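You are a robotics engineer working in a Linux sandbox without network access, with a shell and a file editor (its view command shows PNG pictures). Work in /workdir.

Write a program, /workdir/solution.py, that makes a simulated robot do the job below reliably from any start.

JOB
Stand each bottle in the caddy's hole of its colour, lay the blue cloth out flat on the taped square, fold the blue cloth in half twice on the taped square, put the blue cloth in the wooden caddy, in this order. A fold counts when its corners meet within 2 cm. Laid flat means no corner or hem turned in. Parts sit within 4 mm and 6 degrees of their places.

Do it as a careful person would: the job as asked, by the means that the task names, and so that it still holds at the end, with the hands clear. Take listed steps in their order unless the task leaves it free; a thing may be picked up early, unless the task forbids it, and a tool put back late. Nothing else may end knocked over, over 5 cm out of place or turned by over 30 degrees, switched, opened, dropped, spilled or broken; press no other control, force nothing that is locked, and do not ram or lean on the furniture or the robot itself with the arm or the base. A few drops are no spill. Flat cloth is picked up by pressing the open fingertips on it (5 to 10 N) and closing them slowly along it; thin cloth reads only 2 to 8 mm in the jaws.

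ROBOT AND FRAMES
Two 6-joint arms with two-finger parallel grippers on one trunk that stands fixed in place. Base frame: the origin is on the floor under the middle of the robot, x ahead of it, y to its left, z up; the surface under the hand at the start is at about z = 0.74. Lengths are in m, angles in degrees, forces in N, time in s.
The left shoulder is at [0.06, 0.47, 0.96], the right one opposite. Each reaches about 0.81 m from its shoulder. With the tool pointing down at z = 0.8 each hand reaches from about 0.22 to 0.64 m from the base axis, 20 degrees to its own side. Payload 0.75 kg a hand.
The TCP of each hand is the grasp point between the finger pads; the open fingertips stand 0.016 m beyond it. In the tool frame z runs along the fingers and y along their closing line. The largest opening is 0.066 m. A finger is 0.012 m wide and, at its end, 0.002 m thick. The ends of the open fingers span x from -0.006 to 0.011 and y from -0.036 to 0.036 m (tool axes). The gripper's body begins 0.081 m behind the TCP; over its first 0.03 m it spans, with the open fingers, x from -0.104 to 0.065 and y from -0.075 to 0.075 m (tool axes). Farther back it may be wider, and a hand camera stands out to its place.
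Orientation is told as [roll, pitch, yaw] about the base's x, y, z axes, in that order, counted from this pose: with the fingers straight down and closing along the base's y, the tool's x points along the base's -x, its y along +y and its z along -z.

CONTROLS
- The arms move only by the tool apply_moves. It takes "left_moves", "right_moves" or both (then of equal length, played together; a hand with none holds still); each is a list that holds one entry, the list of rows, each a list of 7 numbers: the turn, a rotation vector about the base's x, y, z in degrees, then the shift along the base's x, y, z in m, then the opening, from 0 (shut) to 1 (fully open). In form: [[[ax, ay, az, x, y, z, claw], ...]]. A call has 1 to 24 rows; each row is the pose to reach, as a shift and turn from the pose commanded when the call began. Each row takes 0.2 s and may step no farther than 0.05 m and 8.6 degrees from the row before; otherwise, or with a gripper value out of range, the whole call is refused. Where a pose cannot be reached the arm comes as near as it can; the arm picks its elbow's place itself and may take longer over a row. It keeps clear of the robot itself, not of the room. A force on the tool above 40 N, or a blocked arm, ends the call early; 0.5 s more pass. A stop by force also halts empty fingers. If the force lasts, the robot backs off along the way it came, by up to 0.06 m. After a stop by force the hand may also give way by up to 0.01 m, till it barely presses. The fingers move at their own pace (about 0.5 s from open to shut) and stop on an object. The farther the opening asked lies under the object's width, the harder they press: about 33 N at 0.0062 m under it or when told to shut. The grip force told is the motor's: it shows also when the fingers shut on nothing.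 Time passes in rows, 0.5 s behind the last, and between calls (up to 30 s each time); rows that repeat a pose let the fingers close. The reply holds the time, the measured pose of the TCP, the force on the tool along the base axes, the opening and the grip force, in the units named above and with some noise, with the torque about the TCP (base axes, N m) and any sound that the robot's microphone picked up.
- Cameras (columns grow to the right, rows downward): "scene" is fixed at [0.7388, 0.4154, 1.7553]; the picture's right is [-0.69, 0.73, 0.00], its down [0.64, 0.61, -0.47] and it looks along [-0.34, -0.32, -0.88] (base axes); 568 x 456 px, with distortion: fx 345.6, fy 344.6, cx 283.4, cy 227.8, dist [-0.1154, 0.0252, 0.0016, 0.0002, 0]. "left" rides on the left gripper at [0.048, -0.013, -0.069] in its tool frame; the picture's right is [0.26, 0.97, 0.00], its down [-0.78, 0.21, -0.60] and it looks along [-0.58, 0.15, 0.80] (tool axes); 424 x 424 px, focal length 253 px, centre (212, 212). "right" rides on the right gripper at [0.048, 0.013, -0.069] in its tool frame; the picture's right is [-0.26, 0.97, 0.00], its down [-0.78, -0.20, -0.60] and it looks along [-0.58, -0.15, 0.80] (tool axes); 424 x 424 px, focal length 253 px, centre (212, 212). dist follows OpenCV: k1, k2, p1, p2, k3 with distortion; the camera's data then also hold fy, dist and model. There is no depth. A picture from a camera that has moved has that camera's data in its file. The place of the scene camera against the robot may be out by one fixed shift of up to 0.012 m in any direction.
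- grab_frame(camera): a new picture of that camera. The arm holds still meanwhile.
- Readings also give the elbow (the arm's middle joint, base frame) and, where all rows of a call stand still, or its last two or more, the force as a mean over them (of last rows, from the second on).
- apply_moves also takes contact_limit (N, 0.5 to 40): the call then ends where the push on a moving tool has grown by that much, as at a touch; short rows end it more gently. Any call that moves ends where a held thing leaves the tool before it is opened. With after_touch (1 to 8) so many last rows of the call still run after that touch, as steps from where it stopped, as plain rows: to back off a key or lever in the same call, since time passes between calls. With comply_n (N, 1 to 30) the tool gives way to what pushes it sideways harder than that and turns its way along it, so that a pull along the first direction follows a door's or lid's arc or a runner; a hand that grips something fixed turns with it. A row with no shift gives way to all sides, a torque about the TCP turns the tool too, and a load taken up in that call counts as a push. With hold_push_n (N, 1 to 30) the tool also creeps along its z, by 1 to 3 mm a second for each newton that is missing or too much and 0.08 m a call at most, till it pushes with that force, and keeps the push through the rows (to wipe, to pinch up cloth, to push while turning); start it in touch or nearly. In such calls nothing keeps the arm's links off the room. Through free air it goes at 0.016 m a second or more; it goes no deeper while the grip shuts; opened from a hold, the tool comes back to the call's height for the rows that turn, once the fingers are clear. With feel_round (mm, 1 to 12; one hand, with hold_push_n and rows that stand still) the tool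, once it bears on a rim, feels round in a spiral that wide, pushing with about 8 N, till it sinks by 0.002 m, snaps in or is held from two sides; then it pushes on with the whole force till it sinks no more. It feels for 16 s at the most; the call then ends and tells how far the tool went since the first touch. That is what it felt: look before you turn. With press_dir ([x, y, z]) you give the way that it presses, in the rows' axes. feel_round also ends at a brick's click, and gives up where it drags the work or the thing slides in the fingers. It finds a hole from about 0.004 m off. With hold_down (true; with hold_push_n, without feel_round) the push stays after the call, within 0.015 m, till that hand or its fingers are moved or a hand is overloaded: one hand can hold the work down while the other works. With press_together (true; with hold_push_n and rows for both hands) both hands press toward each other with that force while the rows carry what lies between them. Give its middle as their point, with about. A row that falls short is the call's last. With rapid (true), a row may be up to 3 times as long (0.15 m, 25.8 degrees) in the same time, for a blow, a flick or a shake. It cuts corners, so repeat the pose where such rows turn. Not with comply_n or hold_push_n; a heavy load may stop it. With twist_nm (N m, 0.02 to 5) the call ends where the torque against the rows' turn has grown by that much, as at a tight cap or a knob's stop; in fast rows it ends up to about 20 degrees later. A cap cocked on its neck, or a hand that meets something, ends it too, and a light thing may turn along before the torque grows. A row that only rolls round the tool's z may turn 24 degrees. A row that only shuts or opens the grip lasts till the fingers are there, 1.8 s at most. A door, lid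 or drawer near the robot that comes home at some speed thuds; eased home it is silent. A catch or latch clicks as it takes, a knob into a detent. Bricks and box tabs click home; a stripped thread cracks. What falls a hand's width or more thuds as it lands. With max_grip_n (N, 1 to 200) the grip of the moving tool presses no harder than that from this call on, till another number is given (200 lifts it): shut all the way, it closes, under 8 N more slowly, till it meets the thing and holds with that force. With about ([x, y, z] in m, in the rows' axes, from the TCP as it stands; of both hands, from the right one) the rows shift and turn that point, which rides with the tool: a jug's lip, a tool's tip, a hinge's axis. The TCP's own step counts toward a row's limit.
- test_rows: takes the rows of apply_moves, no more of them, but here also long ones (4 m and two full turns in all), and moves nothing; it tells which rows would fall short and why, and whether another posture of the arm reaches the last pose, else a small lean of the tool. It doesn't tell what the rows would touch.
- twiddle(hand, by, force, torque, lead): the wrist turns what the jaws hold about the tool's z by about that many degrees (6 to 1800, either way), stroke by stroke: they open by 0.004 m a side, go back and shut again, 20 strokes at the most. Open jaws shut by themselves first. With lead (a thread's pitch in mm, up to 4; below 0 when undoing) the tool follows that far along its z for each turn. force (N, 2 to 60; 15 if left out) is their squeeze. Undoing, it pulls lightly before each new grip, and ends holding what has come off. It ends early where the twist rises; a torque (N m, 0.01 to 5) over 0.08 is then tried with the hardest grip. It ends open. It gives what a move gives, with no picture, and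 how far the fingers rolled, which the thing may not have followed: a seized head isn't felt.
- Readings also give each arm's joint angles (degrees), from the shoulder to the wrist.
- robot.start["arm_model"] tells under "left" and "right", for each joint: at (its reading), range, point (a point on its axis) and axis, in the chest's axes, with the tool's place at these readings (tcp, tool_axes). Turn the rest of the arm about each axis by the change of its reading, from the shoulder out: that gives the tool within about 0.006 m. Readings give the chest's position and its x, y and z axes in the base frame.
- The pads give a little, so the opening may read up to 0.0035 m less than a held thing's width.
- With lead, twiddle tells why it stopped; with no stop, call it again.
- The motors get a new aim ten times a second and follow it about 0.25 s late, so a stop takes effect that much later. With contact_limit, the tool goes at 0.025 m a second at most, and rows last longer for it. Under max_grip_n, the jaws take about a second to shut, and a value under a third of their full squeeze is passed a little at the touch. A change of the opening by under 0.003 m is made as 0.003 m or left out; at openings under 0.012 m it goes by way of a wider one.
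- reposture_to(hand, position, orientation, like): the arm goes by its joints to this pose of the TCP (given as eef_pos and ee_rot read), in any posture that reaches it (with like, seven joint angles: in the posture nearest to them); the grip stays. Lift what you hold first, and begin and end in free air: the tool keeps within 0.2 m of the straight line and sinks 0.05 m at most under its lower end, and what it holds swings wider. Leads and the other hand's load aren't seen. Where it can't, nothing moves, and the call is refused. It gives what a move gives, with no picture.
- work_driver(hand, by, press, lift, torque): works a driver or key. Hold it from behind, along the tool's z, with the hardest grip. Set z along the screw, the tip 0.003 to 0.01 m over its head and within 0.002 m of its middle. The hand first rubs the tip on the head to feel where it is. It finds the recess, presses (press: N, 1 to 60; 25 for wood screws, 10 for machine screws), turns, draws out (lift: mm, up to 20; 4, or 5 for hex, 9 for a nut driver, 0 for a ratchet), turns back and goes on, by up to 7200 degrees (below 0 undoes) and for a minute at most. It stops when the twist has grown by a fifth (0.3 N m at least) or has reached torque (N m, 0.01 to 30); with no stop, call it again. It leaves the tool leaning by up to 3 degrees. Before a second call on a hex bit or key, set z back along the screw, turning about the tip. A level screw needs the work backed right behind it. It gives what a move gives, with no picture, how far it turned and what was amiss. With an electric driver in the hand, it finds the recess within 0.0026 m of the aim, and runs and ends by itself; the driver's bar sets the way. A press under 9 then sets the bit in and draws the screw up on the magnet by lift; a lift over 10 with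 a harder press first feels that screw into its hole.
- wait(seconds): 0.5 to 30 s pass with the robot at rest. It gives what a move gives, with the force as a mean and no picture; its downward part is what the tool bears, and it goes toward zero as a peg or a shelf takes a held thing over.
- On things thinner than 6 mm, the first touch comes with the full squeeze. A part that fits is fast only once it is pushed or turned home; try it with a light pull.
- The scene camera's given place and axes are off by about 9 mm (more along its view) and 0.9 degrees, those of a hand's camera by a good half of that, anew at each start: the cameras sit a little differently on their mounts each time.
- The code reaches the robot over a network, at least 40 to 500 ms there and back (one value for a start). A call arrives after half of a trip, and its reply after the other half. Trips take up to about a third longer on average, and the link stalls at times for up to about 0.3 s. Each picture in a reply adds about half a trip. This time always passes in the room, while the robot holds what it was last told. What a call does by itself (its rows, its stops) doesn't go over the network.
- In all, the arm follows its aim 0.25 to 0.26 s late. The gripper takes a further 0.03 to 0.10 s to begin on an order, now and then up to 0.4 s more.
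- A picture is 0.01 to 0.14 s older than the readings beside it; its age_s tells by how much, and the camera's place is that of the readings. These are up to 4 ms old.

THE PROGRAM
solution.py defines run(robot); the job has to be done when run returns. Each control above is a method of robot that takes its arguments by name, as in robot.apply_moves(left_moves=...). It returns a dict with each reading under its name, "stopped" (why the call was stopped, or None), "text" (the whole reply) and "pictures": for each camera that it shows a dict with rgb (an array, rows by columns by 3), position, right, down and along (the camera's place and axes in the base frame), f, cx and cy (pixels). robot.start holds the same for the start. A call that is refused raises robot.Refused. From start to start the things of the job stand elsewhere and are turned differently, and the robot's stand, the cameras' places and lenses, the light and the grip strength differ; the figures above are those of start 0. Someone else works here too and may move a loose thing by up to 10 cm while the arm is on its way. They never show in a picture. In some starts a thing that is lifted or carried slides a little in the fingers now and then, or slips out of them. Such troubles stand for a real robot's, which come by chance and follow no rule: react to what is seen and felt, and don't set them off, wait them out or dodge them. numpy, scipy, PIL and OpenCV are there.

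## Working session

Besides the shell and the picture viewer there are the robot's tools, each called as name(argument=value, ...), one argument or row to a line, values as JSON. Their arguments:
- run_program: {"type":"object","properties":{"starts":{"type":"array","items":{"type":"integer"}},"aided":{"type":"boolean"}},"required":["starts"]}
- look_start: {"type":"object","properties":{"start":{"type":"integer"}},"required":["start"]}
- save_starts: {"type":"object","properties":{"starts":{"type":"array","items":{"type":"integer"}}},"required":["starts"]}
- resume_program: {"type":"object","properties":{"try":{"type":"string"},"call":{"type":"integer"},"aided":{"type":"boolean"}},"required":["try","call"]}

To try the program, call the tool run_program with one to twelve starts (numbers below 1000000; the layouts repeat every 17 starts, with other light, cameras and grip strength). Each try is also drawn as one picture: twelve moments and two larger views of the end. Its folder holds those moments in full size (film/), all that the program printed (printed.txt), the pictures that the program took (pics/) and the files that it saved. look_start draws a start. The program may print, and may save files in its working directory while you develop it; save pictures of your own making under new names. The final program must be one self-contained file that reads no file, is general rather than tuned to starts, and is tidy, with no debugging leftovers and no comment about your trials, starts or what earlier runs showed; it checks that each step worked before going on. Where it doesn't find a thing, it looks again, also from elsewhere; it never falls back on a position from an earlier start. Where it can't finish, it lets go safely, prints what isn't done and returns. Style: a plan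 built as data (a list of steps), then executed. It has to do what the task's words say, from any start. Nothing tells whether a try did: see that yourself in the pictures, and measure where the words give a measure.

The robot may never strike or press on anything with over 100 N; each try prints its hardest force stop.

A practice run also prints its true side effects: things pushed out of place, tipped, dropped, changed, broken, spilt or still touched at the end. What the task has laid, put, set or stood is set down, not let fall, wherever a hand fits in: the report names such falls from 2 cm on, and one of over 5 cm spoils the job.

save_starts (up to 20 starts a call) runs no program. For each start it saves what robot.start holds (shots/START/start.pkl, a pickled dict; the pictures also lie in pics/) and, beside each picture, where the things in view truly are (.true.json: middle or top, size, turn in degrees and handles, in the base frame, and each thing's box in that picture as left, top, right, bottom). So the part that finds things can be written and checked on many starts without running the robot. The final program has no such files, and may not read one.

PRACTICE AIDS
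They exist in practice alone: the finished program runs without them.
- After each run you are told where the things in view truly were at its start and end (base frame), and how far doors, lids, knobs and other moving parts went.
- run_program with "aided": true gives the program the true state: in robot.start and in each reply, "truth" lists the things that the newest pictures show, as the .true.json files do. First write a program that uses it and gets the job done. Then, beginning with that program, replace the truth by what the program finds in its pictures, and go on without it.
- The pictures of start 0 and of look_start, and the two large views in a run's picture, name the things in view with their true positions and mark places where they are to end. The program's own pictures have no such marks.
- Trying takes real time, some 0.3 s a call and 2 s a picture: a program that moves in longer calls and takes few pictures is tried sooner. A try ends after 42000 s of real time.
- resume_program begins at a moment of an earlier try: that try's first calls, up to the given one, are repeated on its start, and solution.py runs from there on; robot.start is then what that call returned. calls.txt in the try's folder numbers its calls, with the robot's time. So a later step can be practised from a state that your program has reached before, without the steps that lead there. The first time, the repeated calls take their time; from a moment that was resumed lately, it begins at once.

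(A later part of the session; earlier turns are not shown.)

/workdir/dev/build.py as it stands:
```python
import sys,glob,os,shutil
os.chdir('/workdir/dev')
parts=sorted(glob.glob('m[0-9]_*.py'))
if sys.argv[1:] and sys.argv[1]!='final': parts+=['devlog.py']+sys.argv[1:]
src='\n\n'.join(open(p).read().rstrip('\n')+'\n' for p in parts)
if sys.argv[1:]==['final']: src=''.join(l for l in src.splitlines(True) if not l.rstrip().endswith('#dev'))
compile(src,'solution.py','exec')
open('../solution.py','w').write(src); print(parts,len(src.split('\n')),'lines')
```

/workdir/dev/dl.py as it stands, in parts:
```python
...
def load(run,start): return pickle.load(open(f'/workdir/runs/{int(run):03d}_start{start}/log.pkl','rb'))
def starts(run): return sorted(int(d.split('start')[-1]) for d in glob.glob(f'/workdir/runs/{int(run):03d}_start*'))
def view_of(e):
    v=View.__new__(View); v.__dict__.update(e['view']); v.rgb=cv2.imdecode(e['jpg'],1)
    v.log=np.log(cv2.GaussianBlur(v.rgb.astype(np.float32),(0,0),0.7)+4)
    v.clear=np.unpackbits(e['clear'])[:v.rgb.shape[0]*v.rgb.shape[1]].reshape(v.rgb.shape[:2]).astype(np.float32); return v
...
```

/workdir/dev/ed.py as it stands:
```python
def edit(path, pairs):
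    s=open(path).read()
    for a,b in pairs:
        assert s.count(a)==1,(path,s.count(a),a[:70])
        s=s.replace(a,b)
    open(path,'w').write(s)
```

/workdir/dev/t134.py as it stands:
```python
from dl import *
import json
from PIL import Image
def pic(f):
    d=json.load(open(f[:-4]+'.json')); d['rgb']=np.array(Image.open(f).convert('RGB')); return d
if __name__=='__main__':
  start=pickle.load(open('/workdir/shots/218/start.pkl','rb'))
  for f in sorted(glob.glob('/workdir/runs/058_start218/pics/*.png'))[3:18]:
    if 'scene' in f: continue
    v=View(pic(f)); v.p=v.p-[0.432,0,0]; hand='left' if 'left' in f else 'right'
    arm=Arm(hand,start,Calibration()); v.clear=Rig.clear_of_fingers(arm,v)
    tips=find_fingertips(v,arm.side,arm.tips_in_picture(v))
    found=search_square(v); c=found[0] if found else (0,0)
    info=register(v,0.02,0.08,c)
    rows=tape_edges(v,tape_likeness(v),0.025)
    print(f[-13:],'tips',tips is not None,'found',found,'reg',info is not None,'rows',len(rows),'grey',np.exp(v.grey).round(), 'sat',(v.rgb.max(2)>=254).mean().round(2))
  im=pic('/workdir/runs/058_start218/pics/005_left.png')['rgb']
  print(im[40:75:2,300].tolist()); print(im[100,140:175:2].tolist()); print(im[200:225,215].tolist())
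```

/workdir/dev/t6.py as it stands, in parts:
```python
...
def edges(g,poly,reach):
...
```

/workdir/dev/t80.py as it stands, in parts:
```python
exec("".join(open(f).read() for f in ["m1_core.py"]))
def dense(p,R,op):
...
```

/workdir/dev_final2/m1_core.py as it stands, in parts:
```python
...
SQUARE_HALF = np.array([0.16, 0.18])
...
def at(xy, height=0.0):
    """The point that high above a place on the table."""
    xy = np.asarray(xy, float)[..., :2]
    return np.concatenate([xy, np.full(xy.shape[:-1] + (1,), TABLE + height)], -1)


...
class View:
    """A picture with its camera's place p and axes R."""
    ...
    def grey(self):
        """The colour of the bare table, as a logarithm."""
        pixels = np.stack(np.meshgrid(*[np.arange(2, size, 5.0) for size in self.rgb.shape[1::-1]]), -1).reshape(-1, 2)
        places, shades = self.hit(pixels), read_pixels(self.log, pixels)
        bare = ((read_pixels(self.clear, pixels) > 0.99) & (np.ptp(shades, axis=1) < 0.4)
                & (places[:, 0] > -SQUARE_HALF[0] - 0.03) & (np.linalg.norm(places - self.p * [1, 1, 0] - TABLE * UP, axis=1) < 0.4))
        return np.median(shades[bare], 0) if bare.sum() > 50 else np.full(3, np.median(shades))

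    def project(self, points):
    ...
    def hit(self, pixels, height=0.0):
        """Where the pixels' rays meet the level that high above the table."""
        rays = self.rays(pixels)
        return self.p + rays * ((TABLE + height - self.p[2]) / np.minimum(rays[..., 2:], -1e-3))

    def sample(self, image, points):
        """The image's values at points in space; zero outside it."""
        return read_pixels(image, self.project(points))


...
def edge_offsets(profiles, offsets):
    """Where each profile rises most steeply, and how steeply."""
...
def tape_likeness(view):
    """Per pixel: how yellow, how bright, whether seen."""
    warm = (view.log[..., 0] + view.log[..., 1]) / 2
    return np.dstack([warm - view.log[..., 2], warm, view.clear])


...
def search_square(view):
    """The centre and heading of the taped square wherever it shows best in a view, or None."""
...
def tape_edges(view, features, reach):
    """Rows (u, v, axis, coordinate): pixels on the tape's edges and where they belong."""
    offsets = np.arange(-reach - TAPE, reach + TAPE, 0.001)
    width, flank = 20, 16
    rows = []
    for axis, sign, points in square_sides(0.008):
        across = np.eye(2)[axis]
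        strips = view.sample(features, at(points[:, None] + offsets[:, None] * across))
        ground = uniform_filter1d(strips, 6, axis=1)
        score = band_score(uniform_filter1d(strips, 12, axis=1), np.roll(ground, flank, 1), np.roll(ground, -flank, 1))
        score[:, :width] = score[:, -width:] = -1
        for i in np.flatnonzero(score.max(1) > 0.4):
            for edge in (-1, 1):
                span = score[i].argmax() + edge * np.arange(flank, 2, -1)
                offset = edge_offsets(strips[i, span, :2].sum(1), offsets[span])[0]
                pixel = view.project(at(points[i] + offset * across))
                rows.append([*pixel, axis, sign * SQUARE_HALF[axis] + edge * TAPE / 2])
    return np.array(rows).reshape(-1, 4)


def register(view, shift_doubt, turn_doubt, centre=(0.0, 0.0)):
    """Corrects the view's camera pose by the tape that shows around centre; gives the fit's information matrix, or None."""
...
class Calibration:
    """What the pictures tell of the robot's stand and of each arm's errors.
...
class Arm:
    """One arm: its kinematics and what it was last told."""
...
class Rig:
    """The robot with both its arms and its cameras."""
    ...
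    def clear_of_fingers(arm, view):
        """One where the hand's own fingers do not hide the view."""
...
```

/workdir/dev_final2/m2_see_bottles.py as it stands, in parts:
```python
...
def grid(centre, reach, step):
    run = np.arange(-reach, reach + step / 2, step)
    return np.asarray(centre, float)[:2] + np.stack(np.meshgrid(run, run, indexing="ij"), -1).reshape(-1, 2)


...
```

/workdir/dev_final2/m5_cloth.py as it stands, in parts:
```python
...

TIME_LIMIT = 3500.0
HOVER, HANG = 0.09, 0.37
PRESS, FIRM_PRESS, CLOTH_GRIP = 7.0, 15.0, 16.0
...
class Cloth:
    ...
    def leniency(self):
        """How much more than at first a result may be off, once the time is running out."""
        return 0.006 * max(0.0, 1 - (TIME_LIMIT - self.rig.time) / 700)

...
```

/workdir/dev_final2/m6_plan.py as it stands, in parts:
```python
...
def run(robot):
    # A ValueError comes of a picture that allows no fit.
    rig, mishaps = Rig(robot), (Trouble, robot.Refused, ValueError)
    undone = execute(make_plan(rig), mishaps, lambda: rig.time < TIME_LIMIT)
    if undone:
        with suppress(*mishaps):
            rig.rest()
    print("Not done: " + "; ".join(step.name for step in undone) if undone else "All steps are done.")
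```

```bash
cd /workdir/dev; cat > t138.py <<'E'
from t134 import *
import dl
old=tape_likeness
def make(boost,lo,span):
    def f(view):
        burnt=np.clip((view.log[...,1]-np.log(lo+4))/span,0,1)
        warm=(view.log[...,0]+view.log[...,1])/2+boost*burnt
        return np.dstack([warm-view.log[...,2],warm,view.clear])
    return f
F=(('old',old),('.15/232',make(.15,232,.08)),('.2/228',make(.2,228,.1)),('.25/224',make(.25,224,.12)))
start=pickle.load(open('/workdir/shots/218/start.pkl','rb'))
fs=[f for f in sorted(glob.glob('/workdir/runs/058_start218/pics/*left.png'))[1:]]
for name,fn in F[1:]:
    dl.tape_likeness=fn; out=[]
    for f in fs:
        v=View(pic(f)); v.p=v.p-[0.432,0,0]; arm=Arm('left',start,Calibration()); v.clear=Rig.clear_of_fingers(arm,v)
        found=search_square(v); c=found[0] if found else (0,0)
        out.append(int(register(v,0.02,0.08,c) is not None))
    print(name,out)
E_=[]
for s in starts(56)+starts(41):
    L=load(56 if s>120 else 41,s); E_+=[e for e in L if e['cam']!='scene'][2:8:2]+[e for e in L if e['tag']=='surveyr'][2:4]
def gained(e,target):
    v=view_of(e)
    if target:
        g=target/(np.exp(v.grey[1])-4); v.rgb=np.clip(v.rgb*g,0,255).astype(np.uint8); v.log=np.log(cv2.GaussianBlur(v.rgb.astype(np.float32),(0,0),0.7)+4); del v.__dict__['grey']
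    return v
print(len(E_))
P=at(np.array([[.15,.15],[-.15,.15],[.15,-.15],[-.15,-.15]]))
for target in (0,180,200,215,228):
    for name,fn in F:
        dl.tape_likeness=fn; errs=[]
        for e in E_:
            v=gained(e,target); px=v.project(P)
            if register(v,0.004,0.012) is not None: errs.append(np.linalg.norm(v.hit(px)-P,axis=1).max()*1000)
        print(target,name,len(errs),np.percentile(errs,[50,90,100]).round(2) if errs else '')
E
time python3 t138.py
```

```text
.15/232 [1, 1, 1, 1, 0, 1, 1, 1, 0, 1, 1, 0]
.2/228 [1, 1, 1, 1, 0, 1, 1, 1, 0, 1, 1, 0]
.25/224 [1, 1, 1, 1, 0, 1, 1, 1, 0, 1, 1, 0]
120
0 old 120 [0.18 3.98 8.78]
0 .15/232 120 [ 0.22  4.15 15.34]
0 .2/228 120 [ 0.25  4.15 15.37]
0 .25/224 120 [ 0.29  4.15 19.56]
180 old 120 [ 0.29  6.33 18.89]
180 .15/232 116 [ 1.11  2.79 18.58]
180 .2/228 116 [ 1.4   2.8  29.86]
180 .25/224 113 [ 1.51  3.81 30.2 ]
200 old 115 [ 1.7  15.37 23.93]
200 .15/232 119 [ 1.39 14.98 25.5 ]
200 .2/228 120 [ 1.45 15.05 27.85]
200 .25/224 120 [ 1.4  15.43 28.99]
215 old 57 [ 3.68 16.97 24.61]
215 .15/232 120 [ 1.38 18.5  37.95]
215 .2/228 120 [ 1.27 15.76 40.51]
215 .25/224 118 [ 1.15 15.29 42.31]
228 old 1 [13.46 13.46 13.46]
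228 .15/232 115 [ 1.75 24.92 44.14]
228 .2/228 111 [ 1.42 15.   44.66]
228 .25/224 107 [ 1.62 14.28 30.61]
real	1m10.081s
user	1m8.117s
sys	0m1.443s
```

```bash
cd /workdir/dev; cat > _e.py <<'E'
from ed import edit
edit('m1_core.py',[
('''    """Per pixel: how yellow, how bright, whether seen."""
    warm = (view.log[..., 0] + view.log[..., 1]) / 2
    return np.dstack([warm - view.log[..., 2], warm, view.clear])
''','''    """Per pixel: how yellow and how bright, allowing for what overexposure cuts off; whether seen; and both as pictured."""
    red, green, blue = np.moveaxis(view.log, -1, 0)
    warm = (red + green) / 2 + 0.18 * np.clip((green - np.log(236)) / 0.08, 0, 1)
    return np.dstack([warm - blue, warm, view.clear, red + green - blue])
'''),
('''edge_offsets(strips[i, span, :2].sum(1), offsets[span])[0]''','''edge_offsets(strips[i, span, 3], offsets[span])[0]'''),
])
E
python3 _e.py; cat > t139.py <<'E'
from t134 import *
import dl
new=tape_likeness
def old(view):
    warm=(view.log[...,0]+view.log[...,1])/2
    return np.dstack([warm-view.log[...,2],warm,view.clear,2*warm-view.log[...,2]])
def mixed(k):
    def f(view):
        F=new(view); F[...,3]+=k*(F[...,1]-(view.log[...,0]+view.log[...,1])/2); return F
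    return f
F=(('old',old),('new',new),('mix.3',mixed(.3)),('mix.7',mixed(.7)))
start=pickle.load(open('/workdir/shots/218/start.pkl','rb'))
fs=[f for f in sorted(glob.glob('/workdir/runs/058_start218/pics/*left.png'))[1:]]
def stats(v):
    rows=tape_edges(v,dl.tape_likeness(v),0.008); e=v.hit(rows[:,:2])[np.arange(len(rows)),rows[:,2].astype(int)]-rows[:,3]
    sign=np.sign(np.abs(rows[:,3])-SQUARE_HALF[rows[:,2].astype(int)])*np.sign(rows[:,3])
    return len(rows),round(float((np.abs(e)<0.002).mean()),2),round(float(np.median(e*sign))*1000,1)
for name,fn in F[1:]:
    dl.tape_likeness=fn; out=[]
    for f in fs:
        v=View(pic(f)); v.p=v.p-[0.432,0,0]; arm=Arm('left',start,Calibration()); v.clear=Rig.clear_of_fingers(arm,v)
        found=search_square(v); c=found[0] if found else (0,0)
        out.append(register(v,0.02,0.08,c) is not None and stats(v))
    print(name,out)
E_=[]
for s in starts(56):
    L=load(56,s); E_+=[e for e in L if e['cam']!='scene'][2:8:2]+[e for e in L if e['tag']=='surveyr'][2:4]
def gained(e,target):
    v=view_of(e)
    if target:
        g=target/(np.exp(v.grey[1])-4); v.rgb=np.clip(v.rgb*g,0,255).astype(np.uint8); v.log=np.log(cv2.GaussianBlur(v.rgb.astype(np.float32),(0,0),0.7)+4); del v.__dict__['grey']
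    return v
print(len(E_))
G=at(grid((0,0),0.15,0.05))
for target in (0,180,200,215,228):
    for name,fn in F:
        dl.tape_likeness=fn; errs=[]
        for e in E_:
            v=gained(e,target); P=G[v.sample(v.clear,G)>0.99]; px=v.project(P)
            if register(v,0.004,0.012) is not None: errs.append(np.linalg.norm(v.hit(px)-P,axis=1).max()*1000)
        print(target,name,len(errs),np.percentile(errs,[50,90,100]).round(2) if errs else '')
E
time python3 t139.py
```

```text
new [(234, 0.97, 0.3), False, (204, 0.82, 0.5), (192, 0.99, 0.3), False, (260, 0.93, 0.5), (206, 0.83, 0.6), (168, 0.82, 0.2), False, False, (204, 0.88, 0.5), False]
mix.3 [(232, 1.0, 0.0), (262, 1.0, 0.3), (204, 1.0, 0.3), (192, 0.99, 0.1), False, (260, 1.0, 0.2), (204, 0.99, 0.3), (170, 0.95, 0.3), False, (256, 1.0, 0.3), (206, 1.0, 0.2), False]
mix.7 [(232, 1.0, -0.3), (262, 1.0, -0.1), (204, 1.0, -0.1), (192, 0.99, -0.1), False, (260, 1.0, -0.3), (204, 1.0, -0.1), (168, 0.99, 0.2), False, (256, 1.0, -0.0), (206, 0.99, -0.2), False]
60
0 old 60 [0.18 3.05 5.39]
0 new 60 [0.18 3.05 5.39]
0 mix.3 60 [0.18 2.87 5.39]
0 mix.7 60 [0.18 2.87 5.39]
180 old 60 [ 0.27  3.71 17.32]
180 new 60 [ 0.23  7.82 14.1 ]
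180 mix.3 60 [ 0.21  5.3  10.71]
180 mix.7 60 [0.32 2.15 8.66]
200 old 59 [ 1.67 12.79 21.75]
200 new 39 [ 0.73  4.14 55.04]
200 mix.3 52 [ 0.55 11.   38.25]
200 mix.7 60 [ 0.41 11.85 15.07]
215 old 24 [ 2.69 18.87 21.88]
215 new 27 [ 1.61 15.33 32.85]
215 mix.3 44 [ 1.41 10.27 23.76]
215 mix.7 52 [ 0.65  9.76 18.62]
228 old 0 
228 new 23 [31.02 48.31 59.02]
228 mix.3 39 [ 2.08 26.9  42.22]
228 mix.7 53 [ 1.59 20.   29.77]
real	0m39.516s
user	0m38.507s
sys	0m1.180s
```

```bash
cd /workdir/dev; cat > _e.py <<'E'
from ed import edit
edit('m1_core.py',[
('''    """Per pixel: how yellow and how bright, allowing for what overexposure cuts off; whether seen; and both as pictured."""
    red, green, blue = np.moveaxis(view.log, -1, 0)
    warm = (red + green) / 2 + 0.18 * np.clip((green - np.log(236)) / 0.08, 0, 1)
    return np.dstack([warm - blue, warm, view.clear, red + green - blue])
''','''    """Per pixel: how yellow, how bright, whether seen, and the shade that marks the tape's edges."""
    red, green, blue = np.moveaxis(view.log, -1, 0)
    # Overexposure cuts off the tape's red and green first.
    cut_off = 0.18 * np.clip((green - np.log(236)) / 0.08, 0, 1)
    warm = (red + green) / 2 + cut_off
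    return np.dstack([warm - blue, warm, view.clear, red + green - blue + cut_off])
''')])
edit('m5_cloth.py',[
('''TIME_LIMIT = 3500.0
''','''# When the robot gives up, and from when on it takes a result that is a little less neat.
TIME_LIMIT, LATE = 2600.0, 1900.0
'''),
('''0.006 * max(0.0, 1 - (TIME_LIMIT - self.rig.time) / 700)''','''0.006 * max(0.0, (self.rig.time - LATE) / (TIME_LIMIT - LATE))''')])
edit('m6_plan.py',[
('''    print("Not done: "''','''    elif rig.time > LATE:
        print("Time ran short, so the last checks of the cloth were less strict.")
    print("Not done: "''')])
E
python3 _e.py; python3 build.py final; diff ../final_v2.py ../solution.py; python3 lint.py | head -3; (python3 mock.py &  sed -i "s/^F=.*/F=(('old',old),('new',new))/; s/for target in (0,180,200,215,228)/for target in (0,200,215)/" t139.py; python3 t139.py; wait); cp ../solution.py ../final_v3.py
```

```text
['m1_core.py', 'm2_see_bottles.py', 'm3_see_cloth.py', 'm4_bottles.py', 'm5_cloth.py', 'm6_plan.py'] 2210 lines
233,235c233,238
<     """Per pixel: how yellow, how bright, whether seen."""
<     warm = (view.log[..., 0] + view.log[..., 1]) / 2
<     return np.dstack([warm - view.log[..., 2], warm, view.clear])
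---
>     """Per pixel: how yellow, how bright, whether seen, and the shade that marks the tape's edges."""
>     red, green, blue = np.moveaxis(view.log, -1, 0)
>     # Overexposure cuts off the tape's red and green first.
>     cut_off = 0.18 * np.clip((green - np.log(236)) / 0.08, 0, 1)
>     warm = (red + green) / 2 + cut_off
>     return np.dstack([warm - blue, warm, view.clear, red + green - blue + cut_off])
289c292
<                 offset = edge_offsets(strips[i, span, :2].sum(1), offsets[span])[0]
---
>                 offset = edge_offsets(strips[i, span, 3], offsets[span])[0]
1479c1482,1483
< TIME_LIMIT = 3500.0
---
> # When the robot gives up, and from when on it takes a result that is a little less neat.
> TIME_LIMIT, LATE = 2600.0, 1900.0
1628c1632
<         return 0.006 * max(0.0, 1 - (TIME_LIMIT - self.rig.time) / 700)
---
>         return 0.006 * max(0.0, (self.rig.time - LATE) / (TIME_LIMIT - LATE))
2202a2207,2208
>     elif rig.time > LATE:
>         print("Time ran short, so the last checks of the cloth were less strict.")
unused top []
unused attrs []
undefined top y
new [(232, 1.0, -0.3), (262, 1.0, -0.3), (204, 1.0, -0.2), (192, 0.99, -0.2), False, (260, 1.0, -0.4), (204, 1.0, -0.2), (168, 0.99, 0.1), False, (256, 1.0, -0.2), (206, 0.99, -0.3), False]
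60
0 old 60 [0.18 3.05 5.39]
0 new 60 [0.18 2.69 5.39]
200 old 59 [ 1.67 12.79 21.75]
200 new 60 [ 0.5  11.3  16.12]
215 old 24 [ 2.69 18.87 21.88]
215 new 59 [ 0.75  9.96 21.68]
lay the cloth flat on the square: the cloth's edge is not where it was
All steps are done.
```

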